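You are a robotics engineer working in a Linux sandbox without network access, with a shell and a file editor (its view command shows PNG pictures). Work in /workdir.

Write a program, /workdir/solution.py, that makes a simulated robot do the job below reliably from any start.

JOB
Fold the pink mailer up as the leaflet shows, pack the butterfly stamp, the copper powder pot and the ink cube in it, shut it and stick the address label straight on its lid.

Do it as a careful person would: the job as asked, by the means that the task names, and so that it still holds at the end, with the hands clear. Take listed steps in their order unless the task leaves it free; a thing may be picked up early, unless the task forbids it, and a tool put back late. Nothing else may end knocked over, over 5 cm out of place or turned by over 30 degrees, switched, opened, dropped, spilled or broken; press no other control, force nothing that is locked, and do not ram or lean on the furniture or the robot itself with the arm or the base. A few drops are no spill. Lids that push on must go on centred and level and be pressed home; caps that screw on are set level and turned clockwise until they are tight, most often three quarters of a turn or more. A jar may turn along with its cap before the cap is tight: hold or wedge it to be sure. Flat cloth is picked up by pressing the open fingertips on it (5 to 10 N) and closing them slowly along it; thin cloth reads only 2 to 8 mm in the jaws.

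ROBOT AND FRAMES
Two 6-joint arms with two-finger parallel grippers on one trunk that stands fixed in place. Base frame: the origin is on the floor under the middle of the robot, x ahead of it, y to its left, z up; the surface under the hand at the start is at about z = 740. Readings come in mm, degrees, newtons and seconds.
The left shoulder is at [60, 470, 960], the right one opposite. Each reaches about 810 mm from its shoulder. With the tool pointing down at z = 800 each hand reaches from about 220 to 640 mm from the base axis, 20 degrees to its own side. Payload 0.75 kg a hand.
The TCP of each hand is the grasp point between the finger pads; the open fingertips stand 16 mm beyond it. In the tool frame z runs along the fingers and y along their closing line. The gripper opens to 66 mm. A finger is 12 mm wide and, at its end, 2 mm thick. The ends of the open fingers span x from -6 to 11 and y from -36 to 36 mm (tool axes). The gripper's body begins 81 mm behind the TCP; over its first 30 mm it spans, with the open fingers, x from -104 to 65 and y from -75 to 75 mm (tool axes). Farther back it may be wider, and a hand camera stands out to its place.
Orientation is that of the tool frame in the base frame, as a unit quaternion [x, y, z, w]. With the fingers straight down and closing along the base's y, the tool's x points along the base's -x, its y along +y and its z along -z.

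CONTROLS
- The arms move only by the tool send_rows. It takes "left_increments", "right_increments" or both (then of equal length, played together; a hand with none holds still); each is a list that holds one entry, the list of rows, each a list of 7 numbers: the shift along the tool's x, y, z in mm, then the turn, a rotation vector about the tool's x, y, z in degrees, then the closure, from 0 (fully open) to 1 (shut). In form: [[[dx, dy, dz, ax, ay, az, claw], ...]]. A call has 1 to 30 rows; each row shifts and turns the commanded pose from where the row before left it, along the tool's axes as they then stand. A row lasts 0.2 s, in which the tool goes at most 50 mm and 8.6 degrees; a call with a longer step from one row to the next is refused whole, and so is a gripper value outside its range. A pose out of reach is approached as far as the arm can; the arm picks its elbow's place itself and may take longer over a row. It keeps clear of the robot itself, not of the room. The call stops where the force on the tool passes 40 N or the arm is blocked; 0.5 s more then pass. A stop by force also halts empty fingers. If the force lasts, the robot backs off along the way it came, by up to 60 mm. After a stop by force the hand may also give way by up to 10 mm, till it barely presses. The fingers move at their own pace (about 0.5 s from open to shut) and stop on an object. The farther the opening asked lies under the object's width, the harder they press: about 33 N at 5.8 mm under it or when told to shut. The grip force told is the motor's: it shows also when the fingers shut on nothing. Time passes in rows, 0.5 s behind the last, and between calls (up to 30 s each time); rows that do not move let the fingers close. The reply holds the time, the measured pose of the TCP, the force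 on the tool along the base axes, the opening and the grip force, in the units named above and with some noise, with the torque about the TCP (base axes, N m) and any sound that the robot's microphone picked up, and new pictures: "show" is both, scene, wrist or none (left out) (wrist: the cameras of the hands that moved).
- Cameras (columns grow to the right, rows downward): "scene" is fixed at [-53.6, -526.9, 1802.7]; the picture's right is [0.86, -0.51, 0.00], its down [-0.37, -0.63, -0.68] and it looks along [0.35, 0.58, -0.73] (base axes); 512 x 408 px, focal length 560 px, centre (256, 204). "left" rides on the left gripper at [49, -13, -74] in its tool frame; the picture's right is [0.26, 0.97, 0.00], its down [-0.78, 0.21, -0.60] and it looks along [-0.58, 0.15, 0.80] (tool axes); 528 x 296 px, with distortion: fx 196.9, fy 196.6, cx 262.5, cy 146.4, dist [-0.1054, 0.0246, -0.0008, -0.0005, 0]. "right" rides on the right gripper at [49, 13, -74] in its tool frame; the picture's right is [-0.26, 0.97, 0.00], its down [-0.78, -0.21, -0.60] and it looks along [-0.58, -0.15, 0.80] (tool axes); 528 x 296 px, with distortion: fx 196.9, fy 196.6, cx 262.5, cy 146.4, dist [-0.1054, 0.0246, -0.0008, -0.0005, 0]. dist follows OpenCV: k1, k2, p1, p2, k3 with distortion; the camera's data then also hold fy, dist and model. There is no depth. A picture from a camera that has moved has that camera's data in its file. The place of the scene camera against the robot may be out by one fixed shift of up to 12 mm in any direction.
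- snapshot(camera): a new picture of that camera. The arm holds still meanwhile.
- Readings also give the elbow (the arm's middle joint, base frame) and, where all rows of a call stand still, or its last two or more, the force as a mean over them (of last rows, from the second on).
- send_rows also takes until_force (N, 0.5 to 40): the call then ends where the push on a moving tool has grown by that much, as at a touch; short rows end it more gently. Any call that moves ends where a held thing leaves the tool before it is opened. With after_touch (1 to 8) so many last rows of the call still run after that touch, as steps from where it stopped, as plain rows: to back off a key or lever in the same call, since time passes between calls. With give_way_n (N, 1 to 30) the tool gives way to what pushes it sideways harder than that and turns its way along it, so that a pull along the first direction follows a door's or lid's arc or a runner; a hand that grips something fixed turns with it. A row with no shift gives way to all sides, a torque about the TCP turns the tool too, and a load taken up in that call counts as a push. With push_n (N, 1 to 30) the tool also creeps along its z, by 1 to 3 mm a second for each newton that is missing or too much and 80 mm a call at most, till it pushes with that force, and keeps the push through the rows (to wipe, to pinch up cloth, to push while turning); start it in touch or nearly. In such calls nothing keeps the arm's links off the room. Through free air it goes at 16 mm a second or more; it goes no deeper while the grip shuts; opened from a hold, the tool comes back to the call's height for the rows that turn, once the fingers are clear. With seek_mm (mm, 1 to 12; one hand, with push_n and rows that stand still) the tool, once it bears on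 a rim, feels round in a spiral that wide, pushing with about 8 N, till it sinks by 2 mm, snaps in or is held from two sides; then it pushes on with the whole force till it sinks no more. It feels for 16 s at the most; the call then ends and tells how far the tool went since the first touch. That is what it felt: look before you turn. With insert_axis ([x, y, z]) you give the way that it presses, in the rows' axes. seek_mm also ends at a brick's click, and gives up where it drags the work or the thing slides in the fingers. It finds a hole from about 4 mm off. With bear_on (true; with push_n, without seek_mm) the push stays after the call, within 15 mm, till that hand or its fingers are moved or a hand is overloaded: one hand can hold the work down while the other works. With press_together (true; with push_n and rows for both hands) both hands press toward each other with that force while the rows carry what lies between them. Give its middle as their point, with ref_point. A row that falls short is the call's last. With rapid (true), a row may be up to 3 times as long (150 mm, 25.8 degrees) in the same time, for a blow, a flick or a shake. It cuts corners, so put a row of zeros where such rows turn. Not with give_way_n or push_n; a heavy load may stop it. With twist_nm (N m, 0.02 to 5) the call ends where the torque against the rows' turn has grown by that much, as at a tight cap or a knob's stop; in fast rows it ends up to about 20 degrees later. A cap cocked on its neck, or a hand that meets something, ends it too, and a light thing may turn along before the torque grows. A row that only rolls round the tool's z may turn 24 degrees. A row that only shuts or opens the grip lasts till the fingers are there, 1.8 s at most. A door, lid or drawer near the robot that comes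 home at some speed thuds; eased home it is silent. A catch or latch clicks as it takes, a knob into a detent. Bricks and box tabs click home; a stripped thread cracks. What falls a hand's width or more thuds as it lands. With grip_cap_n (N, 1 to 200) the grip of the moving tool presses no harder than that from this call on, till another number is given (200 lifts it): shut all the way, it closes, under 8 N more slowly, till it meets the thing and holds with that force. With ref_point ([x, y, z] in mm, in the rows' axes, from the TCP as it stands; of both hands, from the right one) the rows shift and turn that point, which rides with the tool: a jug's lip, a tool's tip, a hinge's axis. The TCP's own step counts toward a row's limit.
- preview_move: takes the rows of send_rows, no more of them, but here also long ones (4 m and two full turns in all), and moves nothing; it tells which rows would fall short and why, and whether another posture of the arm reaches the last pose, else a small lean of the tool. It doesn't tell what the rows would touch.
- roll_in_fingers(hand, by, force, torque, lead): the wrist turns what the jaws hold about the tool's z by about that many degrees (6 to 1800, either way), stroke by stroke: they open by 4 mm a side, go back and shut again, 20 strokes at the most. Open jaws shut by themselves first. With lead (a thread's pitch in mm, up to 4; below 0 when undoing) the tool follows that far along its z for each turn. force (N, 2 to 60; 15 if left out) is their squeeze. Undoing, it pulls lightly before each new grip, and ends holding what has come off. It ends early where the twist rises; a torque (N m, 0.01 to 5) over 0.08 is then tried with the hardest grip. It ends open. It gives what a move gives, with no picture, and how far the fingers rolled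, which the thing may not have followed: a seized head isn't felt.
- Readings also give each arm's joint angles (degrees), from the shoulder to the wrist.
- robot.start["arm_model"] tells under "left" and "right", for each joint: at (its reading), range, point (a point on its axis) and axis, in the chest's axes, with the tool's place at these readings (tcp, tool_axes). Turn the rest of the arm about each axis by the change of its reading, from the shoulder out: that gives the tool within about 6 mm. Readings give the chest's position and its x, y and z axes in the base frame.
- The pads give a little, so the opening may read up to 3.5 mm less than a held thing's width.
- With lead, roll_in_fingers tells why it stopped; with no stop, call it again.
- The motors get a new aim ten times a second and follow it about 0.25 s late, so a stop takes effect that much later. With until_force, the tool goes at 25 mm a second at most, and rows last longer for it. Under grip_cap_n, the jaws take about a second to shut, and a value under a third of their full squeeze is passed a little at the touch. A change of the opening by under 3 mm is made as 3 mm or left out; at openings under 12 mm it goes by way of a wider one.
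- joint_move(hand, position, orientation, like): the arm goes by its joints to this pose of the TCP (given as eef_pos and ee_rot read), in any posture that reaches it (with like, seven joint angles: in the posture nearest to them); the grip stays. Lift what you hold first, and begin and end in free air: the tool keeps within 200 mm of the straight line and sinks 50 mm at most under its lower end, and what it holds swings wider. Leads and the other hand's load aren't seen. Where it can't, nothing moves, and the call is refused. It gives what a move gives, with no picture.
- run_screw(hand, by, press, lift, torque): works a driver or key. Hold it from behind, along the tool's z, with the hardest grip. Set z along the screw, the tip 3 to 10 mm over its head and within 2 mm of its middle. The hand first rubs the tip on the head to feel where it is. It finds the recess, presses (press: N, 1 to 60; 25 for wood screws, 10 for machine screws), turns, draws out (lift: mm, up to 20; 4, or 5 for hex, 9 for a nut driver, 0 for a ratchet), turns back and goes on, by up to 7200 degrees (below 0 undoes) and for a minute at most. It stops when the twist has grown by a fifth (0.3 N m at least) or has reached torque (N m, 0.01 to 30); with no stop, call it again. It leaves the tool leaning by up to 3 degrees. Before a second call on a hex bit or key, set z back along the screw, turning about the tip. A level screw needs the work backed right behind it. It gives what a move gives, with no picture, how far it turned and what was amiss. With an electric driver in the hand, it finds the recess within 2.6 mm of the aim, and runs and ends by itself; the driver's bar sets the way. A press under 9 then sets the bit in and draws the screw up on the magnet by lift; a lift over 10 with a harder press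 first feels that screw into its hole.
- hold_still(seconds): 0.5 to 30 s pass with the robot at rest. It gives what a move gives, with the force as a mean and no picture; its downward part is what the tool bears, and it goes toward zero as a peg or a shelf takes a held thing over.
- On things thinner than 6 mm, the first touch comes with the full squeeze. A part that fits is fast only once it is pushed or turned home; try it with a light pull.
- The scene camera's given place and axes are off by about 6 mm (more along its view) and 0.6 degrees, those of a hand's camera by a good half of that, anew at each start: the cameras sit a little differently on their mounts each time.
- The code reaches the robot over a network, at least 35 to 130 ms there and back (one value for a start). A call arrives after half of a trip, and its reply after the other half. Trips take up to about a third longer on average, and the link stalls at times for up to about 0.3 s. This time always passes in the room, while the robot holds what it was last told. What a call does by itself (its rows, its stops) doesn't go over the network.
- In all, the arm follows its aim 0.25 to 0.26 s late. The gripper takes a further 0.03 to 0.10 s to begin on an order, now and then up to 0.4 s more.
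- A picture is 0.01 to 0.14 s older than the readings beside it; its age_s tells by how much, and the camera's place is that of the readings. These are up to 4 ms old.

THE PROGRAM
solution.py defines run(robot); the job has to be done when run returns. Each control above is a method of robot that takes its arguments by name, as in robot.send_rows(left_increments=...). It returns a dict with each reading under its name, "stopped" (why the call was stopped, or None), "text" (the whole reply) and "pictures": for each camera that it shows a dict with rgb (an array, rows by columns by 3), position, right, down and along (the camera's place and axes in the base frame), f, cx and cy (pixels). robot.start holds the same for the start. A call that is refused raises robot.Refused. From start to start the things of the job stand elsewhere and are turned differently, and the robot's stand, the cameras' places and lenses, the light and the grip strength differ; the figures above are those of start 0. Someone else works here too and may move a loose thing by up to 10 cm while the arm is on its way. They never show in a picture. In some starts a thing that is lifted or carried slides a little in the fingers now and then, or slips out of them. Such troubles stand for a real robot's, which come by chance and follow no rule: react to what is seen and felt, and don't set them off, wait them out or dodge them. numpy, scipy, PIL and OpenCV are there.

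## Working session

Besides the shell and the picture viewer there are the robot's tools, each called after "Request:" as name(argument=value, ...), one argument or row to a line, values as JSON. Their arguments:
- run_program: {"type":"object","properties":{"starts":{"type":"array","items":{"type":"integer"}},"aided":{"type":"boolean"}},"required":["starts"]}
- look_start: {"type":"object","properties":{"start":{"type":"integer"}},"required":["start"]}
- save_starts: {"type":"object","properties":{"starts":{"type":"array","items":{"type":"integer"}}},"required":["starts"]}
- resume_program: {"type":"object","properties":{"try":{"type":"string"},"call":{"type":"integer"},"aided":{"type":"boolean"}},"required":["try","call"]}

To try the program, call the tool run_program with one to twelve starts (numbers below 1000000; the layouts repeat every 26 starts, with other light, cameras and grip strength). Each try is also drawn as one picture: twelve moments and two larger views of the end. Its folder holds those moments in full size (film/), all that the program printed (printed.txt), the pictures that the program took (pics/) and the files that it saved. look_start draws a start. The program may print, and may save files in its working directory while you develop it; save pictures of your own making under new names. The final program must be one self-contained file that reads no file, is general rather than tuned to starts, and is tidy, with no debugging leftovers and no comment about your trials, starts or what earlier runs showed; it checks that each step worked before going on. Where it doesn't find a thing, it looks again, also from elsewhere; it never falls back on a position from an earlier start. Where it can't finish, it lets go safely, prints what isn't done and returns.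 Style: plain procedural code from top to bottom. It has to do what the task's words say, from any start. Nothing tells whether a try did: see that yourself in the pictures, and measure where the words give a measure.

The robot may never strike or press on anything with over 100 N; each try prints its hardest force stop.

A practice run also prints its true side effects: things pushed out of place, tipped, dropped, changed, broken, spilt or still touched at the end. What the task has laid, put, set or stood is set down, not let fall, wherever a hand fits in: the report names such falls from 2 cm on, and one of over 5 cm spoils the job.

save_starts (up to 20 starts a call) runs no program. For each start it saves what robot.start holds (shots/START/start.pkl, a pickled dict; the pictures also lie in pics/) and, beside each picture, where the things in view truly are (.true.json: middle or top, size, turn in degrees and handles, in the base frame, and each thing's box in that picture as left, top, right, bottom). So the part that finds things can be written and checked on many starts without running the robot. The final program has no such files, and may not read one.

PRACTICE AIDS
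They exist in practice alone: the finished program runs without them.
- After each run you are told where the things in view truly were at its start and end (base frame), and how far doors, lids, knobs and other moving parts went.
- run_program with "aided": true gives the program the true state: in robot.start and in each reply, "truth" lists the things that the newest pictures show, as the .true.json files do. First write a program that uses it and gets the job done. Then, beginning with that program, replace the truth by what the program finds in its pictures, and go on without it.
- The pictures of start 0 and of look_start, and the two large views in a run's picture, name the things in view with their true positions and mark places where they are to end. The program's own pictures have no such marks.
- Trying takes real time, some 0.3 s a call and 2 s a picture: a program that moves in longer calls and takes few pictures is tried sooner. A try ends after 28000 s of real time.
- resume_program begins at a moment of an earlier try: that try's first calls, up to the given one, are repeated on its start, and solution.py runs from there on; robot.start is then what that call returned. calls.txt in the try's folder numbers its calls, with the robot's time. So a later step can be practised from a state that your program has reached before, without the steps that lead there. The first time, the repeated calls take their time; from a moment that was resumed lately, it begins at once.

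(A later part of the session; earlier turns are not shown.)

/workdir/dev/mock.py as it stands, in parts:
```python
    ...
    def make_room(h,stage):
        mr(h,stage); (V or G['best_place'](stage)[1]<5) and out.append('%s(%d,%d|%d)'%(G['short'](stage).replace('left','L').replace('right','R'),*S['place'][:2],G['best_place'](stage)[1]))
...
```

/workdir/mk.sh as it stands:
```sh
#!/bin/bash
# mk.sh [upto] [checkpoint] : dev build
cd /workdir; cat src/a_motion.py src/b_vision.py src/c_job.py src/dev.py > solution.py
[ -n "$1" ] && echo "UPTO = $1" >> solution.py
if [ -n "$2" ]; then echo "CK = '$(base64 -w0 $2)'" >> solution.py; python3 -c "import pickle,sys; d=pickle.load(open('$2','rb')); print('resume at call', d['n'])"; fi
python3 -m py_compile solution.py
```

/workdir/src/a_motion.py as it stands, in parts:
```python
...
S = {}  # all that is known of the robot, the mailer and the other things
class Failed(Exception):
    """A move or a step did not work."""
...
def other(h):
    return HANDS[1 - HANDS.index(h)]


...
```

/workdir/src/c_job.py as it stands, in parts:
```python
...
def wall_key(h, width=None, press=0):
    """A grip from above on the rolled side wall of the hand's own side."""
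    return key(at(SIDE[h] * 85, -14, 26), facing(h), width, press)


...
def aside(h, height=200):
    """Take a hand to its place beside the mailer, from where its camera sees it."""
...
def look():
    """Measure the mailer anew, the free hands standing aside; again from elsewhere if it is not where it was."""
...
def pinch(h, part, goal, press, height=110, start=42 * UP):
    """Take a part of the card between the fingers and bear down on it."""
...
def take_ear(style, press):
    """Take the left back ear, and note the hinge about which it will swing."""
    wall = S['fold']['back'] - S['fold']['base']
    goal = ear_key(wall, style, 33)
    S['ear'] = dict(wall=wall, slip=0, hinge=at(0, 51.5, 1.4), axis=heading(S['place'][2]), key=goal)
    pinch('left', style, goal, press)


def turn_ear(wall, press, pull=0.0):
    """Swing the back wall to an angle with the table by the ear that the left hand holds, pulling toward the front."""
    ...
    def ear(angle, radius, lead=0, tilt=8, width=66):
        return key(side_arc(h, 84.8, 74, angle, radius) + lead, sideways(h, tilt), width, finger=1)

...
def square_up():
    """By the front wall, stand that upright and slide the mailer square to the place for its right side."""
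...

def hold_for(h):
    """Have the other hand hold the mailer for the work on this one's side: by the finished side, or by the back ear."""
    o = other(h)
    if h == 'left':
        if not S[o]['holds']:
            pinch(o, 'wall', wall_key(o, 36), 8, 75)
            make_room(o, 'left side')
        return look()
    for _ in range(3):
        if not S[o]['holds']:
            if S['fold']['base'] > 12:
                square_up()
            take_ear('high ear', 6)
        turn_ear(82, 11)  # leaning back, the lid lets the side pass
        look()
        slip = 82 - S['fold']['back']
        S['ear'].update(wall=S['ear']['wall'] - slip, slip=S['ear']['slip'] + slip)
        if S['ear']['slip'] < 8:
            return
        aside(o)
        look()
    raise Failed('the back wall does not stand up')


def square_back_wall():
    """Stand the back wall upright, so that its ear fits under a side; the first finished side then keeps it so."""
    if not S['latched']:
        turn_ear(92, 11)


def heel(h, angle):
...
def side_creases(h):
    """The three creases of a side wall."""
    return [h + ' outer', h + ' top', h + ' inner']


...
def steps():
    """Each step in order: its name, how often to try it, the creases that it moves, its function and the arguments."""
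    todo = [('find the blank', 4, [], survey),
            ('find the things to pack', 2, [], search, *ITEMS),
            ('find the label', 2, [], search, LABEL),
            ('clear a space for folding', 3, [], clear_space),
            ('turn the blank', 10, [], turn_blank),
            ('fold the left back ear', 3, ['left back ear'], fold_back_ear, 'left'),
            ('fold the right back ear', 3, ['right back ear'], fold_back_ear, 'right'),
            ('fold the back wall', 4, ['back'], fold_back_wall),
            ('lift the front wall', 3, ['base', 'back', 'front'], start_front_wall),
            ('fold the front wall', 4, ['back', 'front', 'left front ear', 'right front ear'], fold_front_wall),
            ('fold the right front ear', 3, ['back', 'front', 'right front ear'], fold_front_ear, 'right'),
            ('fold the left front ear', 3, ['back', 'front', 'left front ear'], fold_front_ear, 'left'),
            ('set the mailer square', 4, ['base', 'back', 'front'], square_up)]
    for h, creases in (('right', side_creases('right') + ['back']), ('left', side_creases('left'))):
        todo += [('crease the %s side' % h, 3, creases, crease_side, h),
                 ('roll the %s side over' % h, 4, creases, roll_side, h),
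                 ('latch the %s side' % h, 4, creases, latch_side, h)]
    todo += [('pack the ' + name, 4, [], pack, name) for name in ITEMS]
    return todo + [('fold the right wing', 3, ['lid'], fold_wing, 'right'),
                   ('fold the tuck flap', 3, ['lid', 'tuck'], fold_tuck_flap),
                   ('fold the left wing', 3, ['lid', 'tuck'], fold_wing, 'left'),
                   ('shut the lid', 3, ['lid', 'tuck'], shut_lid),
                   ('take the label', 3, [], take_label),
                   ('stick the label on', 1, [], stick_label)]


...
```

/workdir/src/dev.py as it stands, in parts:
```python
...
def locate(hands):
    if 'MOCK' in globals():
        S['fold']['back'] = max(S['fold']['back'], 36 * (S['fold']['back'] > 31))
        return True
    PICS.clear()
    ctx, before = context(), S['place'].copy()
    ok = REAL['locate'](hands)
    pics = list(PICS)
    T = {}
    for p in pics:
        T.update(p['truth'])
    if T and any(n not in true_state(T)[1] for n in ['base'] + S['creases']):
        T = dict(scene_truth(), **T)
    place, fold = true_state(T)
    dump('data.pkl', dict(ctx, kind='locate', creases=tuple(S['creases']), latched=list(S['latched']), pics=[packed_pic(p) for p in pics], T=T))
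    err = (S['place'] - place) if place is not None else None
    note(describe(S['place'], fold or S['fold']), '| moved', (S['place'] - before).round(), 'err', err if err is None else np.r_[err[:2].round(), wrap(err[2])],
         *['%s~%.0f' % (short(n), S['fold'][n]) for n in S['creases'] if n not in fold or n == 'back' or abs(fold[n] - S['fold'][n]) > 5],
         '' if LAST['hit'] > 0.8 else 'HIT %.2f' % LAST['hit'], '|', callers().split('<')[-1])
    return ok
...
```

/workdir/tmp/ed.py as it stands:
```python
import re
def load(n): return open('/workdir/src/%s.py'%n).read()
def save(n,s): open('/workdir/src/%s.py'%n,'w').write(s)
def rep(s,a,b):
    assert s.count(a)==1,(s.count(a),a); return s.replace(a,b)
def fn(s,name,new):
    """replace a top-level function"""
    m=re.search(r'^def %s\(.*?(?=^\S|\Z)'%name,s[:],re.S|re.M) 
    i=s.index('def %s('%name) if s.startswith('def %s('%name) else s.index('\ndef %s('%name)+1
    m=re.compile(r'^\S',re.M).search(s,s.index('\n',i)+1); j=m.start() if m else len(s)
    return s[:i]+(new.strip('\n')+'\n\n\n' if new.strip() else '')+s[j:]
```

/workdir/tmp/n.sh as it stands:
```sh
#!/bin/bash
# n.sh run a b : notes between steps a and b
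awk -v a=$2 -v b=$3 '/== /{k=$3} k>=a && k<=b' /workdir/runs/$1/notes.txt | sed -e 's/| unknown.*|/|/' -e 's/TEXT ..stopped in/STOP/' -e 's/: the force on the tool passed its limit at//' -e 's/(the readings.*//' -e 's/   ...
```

Request:
resume_program(
  try="083_start1011",
  call=331,
  aided=true,
)

```text
start 1011: the program ran to its end; ended at 958 s after 157 calls; force stops 0; side effects: kit box left back ear is still touched; picture: runs/087_start1011/film.png
truly, at the start (base frame, mm): pink mailer middle [332.0, -33.0, 741.0], turned -118.0 degrees; butterfly stamp middle [455.0, 206.0, 752.0], turned 76.0 degrees; pink mailer inside top [335.0, -35.0, 743.0], turned -118.0 degrees; copper powder pot middle [380.0, 243.0, 758.0], turned -6.0 degrees; ink cube middle [293.0, 287.0, 750.0], turned -74.0 degrees; address label middle [508.0, -315.0, 815.0], turned -87.0 degrees; pink mailer right back ear middle [348.0, -164.0, 741.0], turned to 0.0 degrees (shut 90.0, open 0.0); pink mailer right outer wall middle [277.0, -134.0, 741.0], turned to -0.0 degrees (shut 90.0, open 0.0); pink mailer back wall middle [401.0, -71.0, 741.0], turned to -0.0 degrees (shut 90.0, open 0.0); pink mailer right wall top middle [263.0, -161.0, 741.0], turned to -0.0 degrees (shut 90.0, open 0.0); pink mailer right inner wall middle [249.0, -186.0, 741.0], turned to 0.0 degrees (shut 90.0, open 0.0); pink mailer right front ear middle [213.0, -91.0, 741.0], turned to -0.0 degrees (shut 90.0, open 0.0); pink mailer right lid wing middle [422.0, -192.0, 741.0], turned to 0.0 degrees (shut 90.0, open 0.0); pink mailer front wall middle [264.0, 4.0, 741.0], turned to 0.0 degrees (shut 90.0, open 0.0); pink mailer lid middle [468.0, -107.0, 741.0], turned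 to -0.0 degrees (shut 90.0, open 0.0); pink mailer left back ear middle [450.0, 24.0, 741.0], turned to 0.0 degrees (shut 90.0, open 0.0)
truly, at the end (base frame, mm): pink mailer middle [357.0, 8.0, 741.0], turned -93.0 degrees; butterfly stamp middle [497.0, 218.0, 752.0], turned 19.0 degrees; pink mailer inside top [361.0, 8.0, 743.0], turned -93.0 degrees; copper powder pot middle [380.0, 243.0, 758.0], turned -6.0 degrees; address label middle [508.0, -315.0, 815.0], turned -87.0 degrees; pink mailer left back ear middle [390.0, 90.0, 766.0], turned to 92.6 degrees (shut 90.0, open 0.0); pink mailer left outer wall middle [363.0, 123.0, 742.0], turned to 0.7 degrees (shut 90.0, open 0.0); pink mailer left front ear middle [329.0, 96.0, 770.0], turned to 86.0 degrees (shut 90.0, open 0.0); pink mailer left wall top middle [365.0, 153.0, 742.0], turned to 0.1 degrees (shut 90.0, open 0.0); pink mailer left lid wing middle [411.0, 102.0, 845.0], turned to 0.0 degrees (shut 90.0, open 0.0); pink mailer back wall middle [408.0, 6.0, 768.0], turned to 92.0 degrees (shut 90.0, open 0.0); pink mailer left inner wall middle [366.0, 182.0, 743.0], turned to -0.0 degrees (shut 90.0, open 0.0); pink mailer lid middle [406.0, 6.0, 844.0], turned to -1.1 degrees (shut 90.0, open 0.0); pink mailer front wall middle [302.0, 11.0, 767.0], turned to 81.6 degrees (shut 90.0, open 0.0); pink mailer tuck flap middle [405.0, 6.0, 917.0], turned to -0.0 degrees (shut 90.0, open 0.0); pink mailer right back ear middle [381.0, -78.0, 766.0], turned to 89.4 degrees (shut 90.0, open 0.0)
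truly, parts that move: pink mailer right back ear turns from 90 (shut) to 0 (open) degrees: 0 at the start, 0 to 90.9 on the way, 89.4 at the end; pink mailer right outer wall turns from 90 (shut) to 0 (open) degrees: -0 at the start, -0 to 90.4 on the way, 52 at the end; pink mailer back wall turns from 90 (shut) to 0 (open) degrees: -0 at the start, -0 to 92.2 on the way, 92 at the end; pink mailer right wall top turns from 90 (shut) to 0 (open) degrees: -0 at the start, -0 to 79.8 on the way, 44.3 at the end; pink mailer right inner wall turns from 90 (shut) to 0 (open) degrees: 0 at the start, 0 to 115 on the way, 68.3 at the end; pink mailer right front ear turns from 90 (shut) to 0 (open) degrees: -0 at the start, -0 to 99.4 on the way, 88.4 at the end; pink mailer right lid wing turns from 90 (shut) to 0 (open) degrees: 0 at the start, -4.1 to 0 on the way, -1.1 at the end; pink mailer front wall turns from 90 (shut) to 0 (open) degrees: 0 at the start, 0 to 91.1 on the way, 81.6 at the end
FAILED step 14 could not roll the right side over at call 488: [355.  10. -93.] F=89 B=92 Lfe=85 Lbe=91 Rfe=85 Rbe=91 Rout=51 Rtop=82 Rin=23
```

```bash
cd /workdir && tmp/n.sh 087_start1011 13 15 260 | sed -e 's/[L][fb]e=[0-9]* //g' | cut -c1-170
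```

```text
 331 == 13 crease the right side
 339 [361 5 -88] B=81 F=90 | moved [-0 1 2] err [-0 1 0.2] Rout~3 Rtop~-2 Rin~-1 B~81 | crease_side:1754
 345 probe heeled [1 1 0] Lout=5 Rfe=88 B=81 T=5 | l off [-3 -0 -1] w1.8 r off [ 1 0 -0] w66.0 
 349 probe up [-3 2 -2] Rin=4 Rtop=6 Rfe=89 Rout=84 B=81 | l off [-3 0 -1] w1.8 r off [-0 0 -2] w66.0 
 351 probe 70 [-3 2 -2] Rin=7 Rtop=70 Rfe=89 Rout=82 Rbe=89 B=81 | l off [-3 0 -1] w1.8 r off [ 1 0 -4] w58.4 
 354 probe 76 [-3 2 -2] Rin=19 Rtop=79 F=90 Rfe=89 Rout=88 B=92 | l off [-4 1 -1] w1.8 r off [-1 2 1] w34.5 
 356 probe 118 [-3 2 -2] Rin=53 Rtop=80 Rfe=89 Rout=88 Rbe=89 F=90 B=92 | l off [-4 1 -1] w1.8 r off [-3 -1 1] w9.9 
 360 [358 7 -90] B=92 F=90 Rin=25 | moved [-3 2 -2] err [-1 0 0.2] Rout~48 Rtop~48 Rin~17 B~91 | crease_side:1773
 360 == 14 roll the right side over
 363 [358 6 -90] B=82 F=90 Rin=25 | moved [ 0 -1 -0] err [-1 -1 0.2] Rout~49 Rtop~47 Rin~17 B~81 | roll_side:1797
 368 probe over [-0 1 -1] Rtop=64 Rin=33 Rout=84 Rfe=89 Rbe=89 B=81 | l off [-3 1 -1] w1.8 r off [-1 2 1] w50.4 
 371 probe backed [-0 1 -1] Rtop=67 Rin=49 Rout=90 Rfe=90 Rbe=90 B=92 | l off [-4 1 -0] w1.8 r off [3 6 3] w36.8 
 373 probe curl [-0 1 -1] Rin=86 Rout=90 Rfe=90 Rtop=69 Rbe=90 F=91 B=92 | l off [-4 1 -0] w1.8 r off [-3 3 4] w29.9 
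 376 probe pinch [-0 2 -1] Rout=90 Rin=111 Rfe=90 Rtop=69 Rbe=90 B=92 | l off [-5 1 -1] w1.8 r off [ 2 2 -1] w8.3 
 383 probe free [2 2 0] Rin=66 Rtop=45 Rfe=88 Rout=52 Rbe=89 B=92 | l off [-5 1 -1] w1.8 r off [-0 1 -0] w33.4 
 391 [359 7 -90] B=92 F=86 Rbe=90 | moved [1 1 1] err [ 1 -1 0.1] Rout~52 Rtop~82 Rin~16 B~92 | roll_side:1827
 394 [359 7 -90] B=82 F=86 Rbe=90 | moved [-0 -0 -0] err [ 0 -1 0.1] Rout~52 Rtop~79 Rin~15 B~81 | roll_side:1797
 400 probe over [-0 1 -1] Rin=66 Rtop=43 Rfe=88 Rout=81 Rbe=90 B=81 | l off [-5 2 -1] w1.8 r off [ 1 -1 -3] w50.1 
 403 probe backed [-0 2 -1] Rtop=43 Rin=80 Rout=89 Rfe=89 Rbe=90 Rwing=-4 B=92 | l off [-5 2 -0] w1.8 r off [3 2 1] w36.8 
 405 probe curl [-0 2 -1] Rin=99 Rout=90 Rfe=89 Rtop=56 Rbe=90 F=88 B=92 | l off [-6 2 -0] w1.8 r off [-4 -1 4] w30.1 
 408 probe pinch [-1 2 -1] Rout=90 Rin=114 Rfe=90 Rtop=66 Rbe=90 B=92 | l off [-6 2 -1] w1.8 r off [ 1 -1 -1] w8.3 
 415 probe free [-1 3 -1] Rin=68 Rtop=44 Rfe=87 Rout=52 Rbe=89 B=92 | l off [-6 2 -1] w1.8 r off [ 1 -1 -1] w32.7 
 424 [358 9 -90] B=92 F=85 Rbe=89 | moved [-1 2 -1] err [0 0 0.5] Rout~52 Rtop~50 Rin~57 B~92 | roll_side:1827
 427 [358 8 -90] B=82 F=85 Rbe=89 | moved [-0 -1 0] err [-0 -1 0.6] Rout~53 Rtop~49 Rin~56 B~82 | roll_side:1797
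 432 probe over [-1 2 -2] Rtop=44 Rin=68 Rout=83 Rfe=88 Rbe=91 B=82 | l off [-5 1 -1] w1.8 r off [-0 -2 -3] w49.9 
 435 probe backed [-1 3 -2] Rtop=46 Rin=79 Rout=87 Rfe=89 Rbe=91 B=92 | l off [-6 2 -1] w1.8 r off [ 3 3 -0] w36.8 
 437 probe curl [-1 3 -2] Rin=100 Rout=88 Rfe=89 Rtop=56 Rbe=91 F=86 B=92 | l off [-6 2 -1] w1.8 r off [-4 -2 3] w30.6 
 440 probe pinch [-1 3 -2] Rout=90 Rin=114 Rfe=90 Rtop=65 Rbe=90 B=92 | l off [-6 2 -1] w1.8 r off [ 1 -1 -2] w8.3 
 447 probe free [ 0 2 -1] Rin=68 Rtop=44 Rfe=87 Rout=52 Rbe=90 B=92 | l off [-6 2 -1] w1.8 r off [ 0 -1 -1] w32.7 
 456 [357 10 -91] B=92 F=82 Rbe=90 | moved [-1 2 -1] err [-1 0 0.3] Rout~52 Rtop~45 Rin~61 B~92 | roll_side:1827
 459 [357 9 -91] B=82 F=82 Rbe=90 | moved [-0 -1 -0] err [-1 -1 0.2] Rout~53 Rtop~43 Rin~60 B~82 | roll_side:1797
 464 probe over [-2 1 -2] Rin=68 Rtop=42 Rout=83 Rfe=88 Rbe=91 B=81 | l off [-4 1 -1] w1.8 r off [ 1 -2 -1] w50.1 
 467 probe backed [-2 1 -2] Rtop=40 Rin=80 Rout=90 Rfe=90 Rbe=91 Rwing=-4 B=92 | l off [-5 2 -1] w1.8 r off [3 2 2] w36.8 
 469 probe curl [-2 1 -2] Rin=102 Rout=90 Rfe=89 Rtop=58 Rbe=91 B=92 | l off [-5 2 -1] w1.8 r off [ 0 -2 -1] w29.9 
 472 probe pinch [-2 1 -1] Rout=90 Rin=114 Rfe=90 Rtop=65 Rbe=90 B=92 | l off [-5 1 -1] w2.1 r off [ 3 -1 -2] w8.5 
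 479 probe free [-3 1 -1] Rin=68 Rtop=44 Rfe=86 Rout=52 Rbe=89 B=92 | l off [-5 1 -1] w1.8 r off [-1 -2 -1] w32.4 
 488 [355 10 -93] B=92 F=82 Rbe=89 | moved [-2 1 -1] err [1 0 0.1] Rout~51 Rtop~82 Rin~23 B~92 | roll_side:1827
```

```bash
cd /workdir && python3 - <<'EOF'
import sys; sys.path.insert(0,'tmp')
from ed import *
s = load('c_job')
s = rep(s, "turn_ear(92, 11)", "turn_ear(88, 11)")
save('c_job', s)
EOF
./mk.sh 15 runs/083_start1011/ck_12.pkl
```

```text
resume at call 331
```

Request:
resume_program(
  try="083_start1011",
  call=331,
  aided=true,
)

```text
start 1011: the program ran to its end; ended at 815 s after 67 calls; force stops 0; side effects: none; picture: runs/088_start1011/film.png
truly, at the start (base frame, mm): pink mailer middle [332.0, -33.0, 741.0], turned -118.0 degrees; butterfly stamp middle [455.0, 206.0, 752.0], turned 76.0 degrees; pink mailer inside top [335.0, -35.0, 743.0], turned -118.0 degrees; copper powder pot middle [380.0, 243.0, 758.0], turned -6.0 degrees; ink cube middle [293.0, 287.0, 750.0], turned -74.0 degrees; address label middle [508.0, -315.0, 815.0], turned -87.0 degrees; pink mailer right back ear middle [348.0, -164.0, 741.0], turned to 0.0 degrees (shut 90.0, open 0.0); pink mailer right outer wall middle [277.0, -134.0, 741.0], turned to -0.0 degrees (shut 90.0, open 0.0); pink mailer back wall middle [401.0, -71.0, 741.0], turned to -0.0 degrees (shut 90.0, open 0.0); pink mailer right wall top middle [263.0, -161.0, 741.0], turned to -0.0 degrees (shut 90.0, open 0.0); pink mailer right inner wall middle [249.0, -186.0, 741.0], turned to 0.0 degrees (shut 90.0, open 0.0); pink mailer right front ear middle [213.0, -91.0, 741.0], turned to -0.0 degrees (shut 90.0, open 0.0); pink mailer right lid wing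 middle [422.0, -192.0, 741.0], turned to 0.0 degrees (shut 90.0, open 0.0); pink mailer front wall middle [264.0, 4.0, 741.0], turned to 0.0 degrees (shut 90.0, open 0.0); pink mailer lid middle [468.0, -107.0, 741.0], turned to -0.0 degrees (shut 90.0, open 0.0); pink mailer left back ear middle [450.0, 24.0, 741.0], turned to 0.0 degrees (shut 90.0, open 0.0)
truly, at the end (base frame, mm): pink mailer middle [361.0, 5.0, 741.0], turned -92.0 degrees; butterfly stamp middle [497.0, 218.0, 752.0], turned 19.0 degrees; pink mailer inside top [365.0, 4.0, 743.0], turned -92.0 degrees; copper powder pot middle [380.0, 243.0, 758.0], turned -6.0 degrees; ink cube middle [293.0, 287.0, 750.0], turned -74.0 degrees; address label middle [508.0, -315.0, 815.0], turned -87.0 degrees; pink mailer left lid wing middle [417.0, 99.0, 845.0], turned to 0.0 degrees (shut 90.0, open 0.0); pink mailer right lid wing middle [412.0, -93.0, 845.0], turned to 0.0 degrees (shut 90.0, open 0.0); pink mailer right wall top middle [359.0, -81.0, 794.0], turned to 94.1 degrees (shut 90.0, open 0.0); pink mailer left front ear middle [334.0, 92.0, 767.0], turned to 86.1 degrees (shut 90.0, open 0.0); pink mailer tuck flap middle [416.0, 3.0, 917.0], turned to -0.0 degrees (shut 90.0, open 0.0); pink mailer right outer wall middle [359.0, -84.0, 768.0], turned to 89.5 degrees (shut 90.0, open 0.0); pink mailer right inner wall middle [359.0, -77.0, 768.0], turned to 85.1 degrees (shut 90.0, open 0.0); pink mailer left wall top middle [365.0, 149.0, 742.0], turned to 0.1 degrees (shut 90.0, open 0.0); pink mailer left back ear middle [393.0, 88.0, 767.0], turned to 91.7 degrees (shut 90.0, open 0.0); pink mailer left inner wall middle [366.0, 178.0, 743.0], turned to -0.0 degrees (shut 90.0,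 open 0.0)
truly, parts that move: pink mailer right back ear turns from 90 (shut) to 0 (open) degrees: 0 at the start, 0 to 90.7 on the way, 90.1 at the end; pink mailer right outer wall turns from 90 (shut) to 0 (open) degrees: -0 at the start, -0 to 90.5 on the way, 89.5 at the end; pink mailer back wall turns from 90 (shut) to 0 (open) degrees: -0 at the start, -0 to 89.5 on the way, 89.3 at the end; pink mailer right wall top turns from 90 (shut) to 0 (open) degrees: -0 at the start, -0 to 98.8 on the way, 94.1 at the end; pink mailer right inner wall turns from 90 (shut) to 0 (open) degrees: 0 at the start, 0 to 105.7 on the way, 85.1 at the end; pink mailer right front ear turns from 90 (shut) to 0 (open) degrees: -0 at the start, -0 to 90.1 on the way, 89.4 at the end; pink mailer right lid wing turns from 90 (shut) to 0 (open) degrees: 0 at the start, 0 to 0 on the way, 0 at the end; pink mailer front wall turns from 90 (shut) to 0 (open) degrees: 0 at the start, 0 to 89.8 on the way, 89.4 at the end
ended after step 15, call 398, 176 s real
```

```bash
cd /workdir && tmp/n.sh 088_start1011 13 15 260 | sed -e 's/[L][fb]e=[0-9]* //g' | cut -c1-170
```

```text
 331 == 13 crease the right side
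 339 [361 5 -89] B=80 F=90 | moved [-1 1 1] err [-1 1 0.4] Rout~3 Rtop~-2 Rin~-1 B~79 | crease_side:1754
 345 probe heeled [1 0 1] Lout=6 Rfe=88 B=80 T=5 | l off [-3 0 0] w1.8 r off [1 0 0] w66.0 
 349 probe up [-3 2 -2] Rin=5 Rtop=6 Rfe=89 Rout=83 B=80 | l off [-3 1 0] w1.8 r off [ 1 -1 -2] w66.0 
 351 probe 70 [-3 2 -2] Rin=16 Rtop=70 Rfe=88 Rout=79 Rbe=88 B=80 | l off [-3 1 0] w1.8 r off [ 3 -0 -5] w58.4 
 354 probe 76 [-3 2 -2] Rin=17 Rtop=83 Rfe=90 F=90 Rout=90 B=89 | l off [-4 1 1] w1.8 r off [ 0 -1 -1] w34.5 
 356 probe 118 [-3 2 -2] Rin=35 Rtop=99 Rfe=89 Rout=88 Rbe=89 F=90 B=89 | l off [-4 1 1] w1.8 r off [-0 -1 -0] w9.9 
 360 [358 7 -91] B=90 F=90 | moved [-3 2 -2] err [-0 -0 0.1] Rout~49 Rtop~48 Rin~16 B~90 | crease_side:1773
 360 == 14 roll the right side over
 363 [357 6 -91] B=83 F=90 | moved [-0 -1 0] err [-0 -1 0.2] Rout~50 Rtop~48 Rin~16 B~83 | roll_side:1797
 367 probe over [ 0 1 -0] Rtop=77 Rin=20 Rfe=89 Rout=84 Rbe=89 B=83 | l off [-3 1 1] w1.8 r off [-1 -1 0] w50.4 
 370 probe backed [ 0 1 -0] Rtop=93 Rin=24 Rout=90 Rfe=90 Rbe=90 B=88 | l off [-3 1 1] w1.8 r off [2 3 0] w36.3 
 372 probe curl [ 0 1 -0] Rin=55 Rout=90 Rfe=90 Rtop=99 Rbe=90 B=88 | l off [-4 1 1] w1.8 r off [-3 0 5] w29.4 
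 375 probe pinch [ 0 1 -0] Rin=106 Rout=90 Rfe=90 Rtop=75 Rbe=90 B=88 | l off [-4 1 1] w1.8 r off [ 2 1 -0] w8.3 
 382 probe free [ 0 2 -0] Rtop=78 Rin=101 Rout=90 Rfe=89 Rbe=89 B=89 | l off [-4 1 1] w1.8 r off [-1 -1 -1] w32.7 
 385 TEXT ['heard: click']
 391 [358 7 -91] B=89 F=89 | moved [ 0 1 -0] err [-0 -1 -0.2] Rout~88 Rtop~90 Rin~90 B~89 | roll_side:1827
 391 == 15 latch the right side
 398 [358 7 -91] Rtop=94 Rout=90 Rin=85 B=89 | moved [ 0 -1 -0] err [-0 -0 0.2] | latch_side:1852
```

```bash
cd /workdir && cat > tmp/e86.py <<'EOF'
from ed import *
s = load('c_job')
s = fn(s, 'hold_for', '''
def hold_for(h):
    """Have the other hand hold the mailer for the work on this one's side: by the finished side, or by the back ear."""
    o = other(h)
    if h == 'left':
        if not S[o]['holds']:
            pinch(o, 'wall', wall_key(o, 36), 8, 75)
            make_room(o, 'left side')
        return look()
    for _ in range(3):
        if S['fold']['base'] > 12 or S['fold']['front'] < 83:
            square_up()
        if not S[o]['holds']:
            take_ear('high ear', 6)
        turn_ear(84, 11)
        look()
        slip = 84 - S['fold']['back']
        S['ear'].update(wall=S['ear']['wall'] - slip, slip=S['ear']['slip'] + slip)
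        if S['ear']['slip'] < 10:
            return turn_ear(85, 11)  # leaning back a little, the lid lets the side pass
        aside(o)
        look()
    raise Failed('the back wall does not stand up')
''')
s = fn(s, 'square_back_wall', '''
def square_back_wall():
    """Stand the back wall where its ear is flush and the side's top fits in; the first finished side keeps it so."""
    if not S['latched']:
        turn_ear(88, 11)
''')
s = rep(s, "side_creases('right') + ['back'])", "side_creases('right') + ['back', 'front'])")
save('c_job', s)
s = load('dev')
s = rep(s, "n == 'back' or", "n in ('back', 'front') or")
save('dev', s)
EOF
cd tmp && python3 e86.py && cd .. && ./mk.sh 18 && python3 dev/mock.py 11 2>&1 | tail -3
```

```text
11 e90/0 c50/0 e90/0 c50/0 e90/0 c50/0 calls 466 t 1163 sum 67189.0712
```

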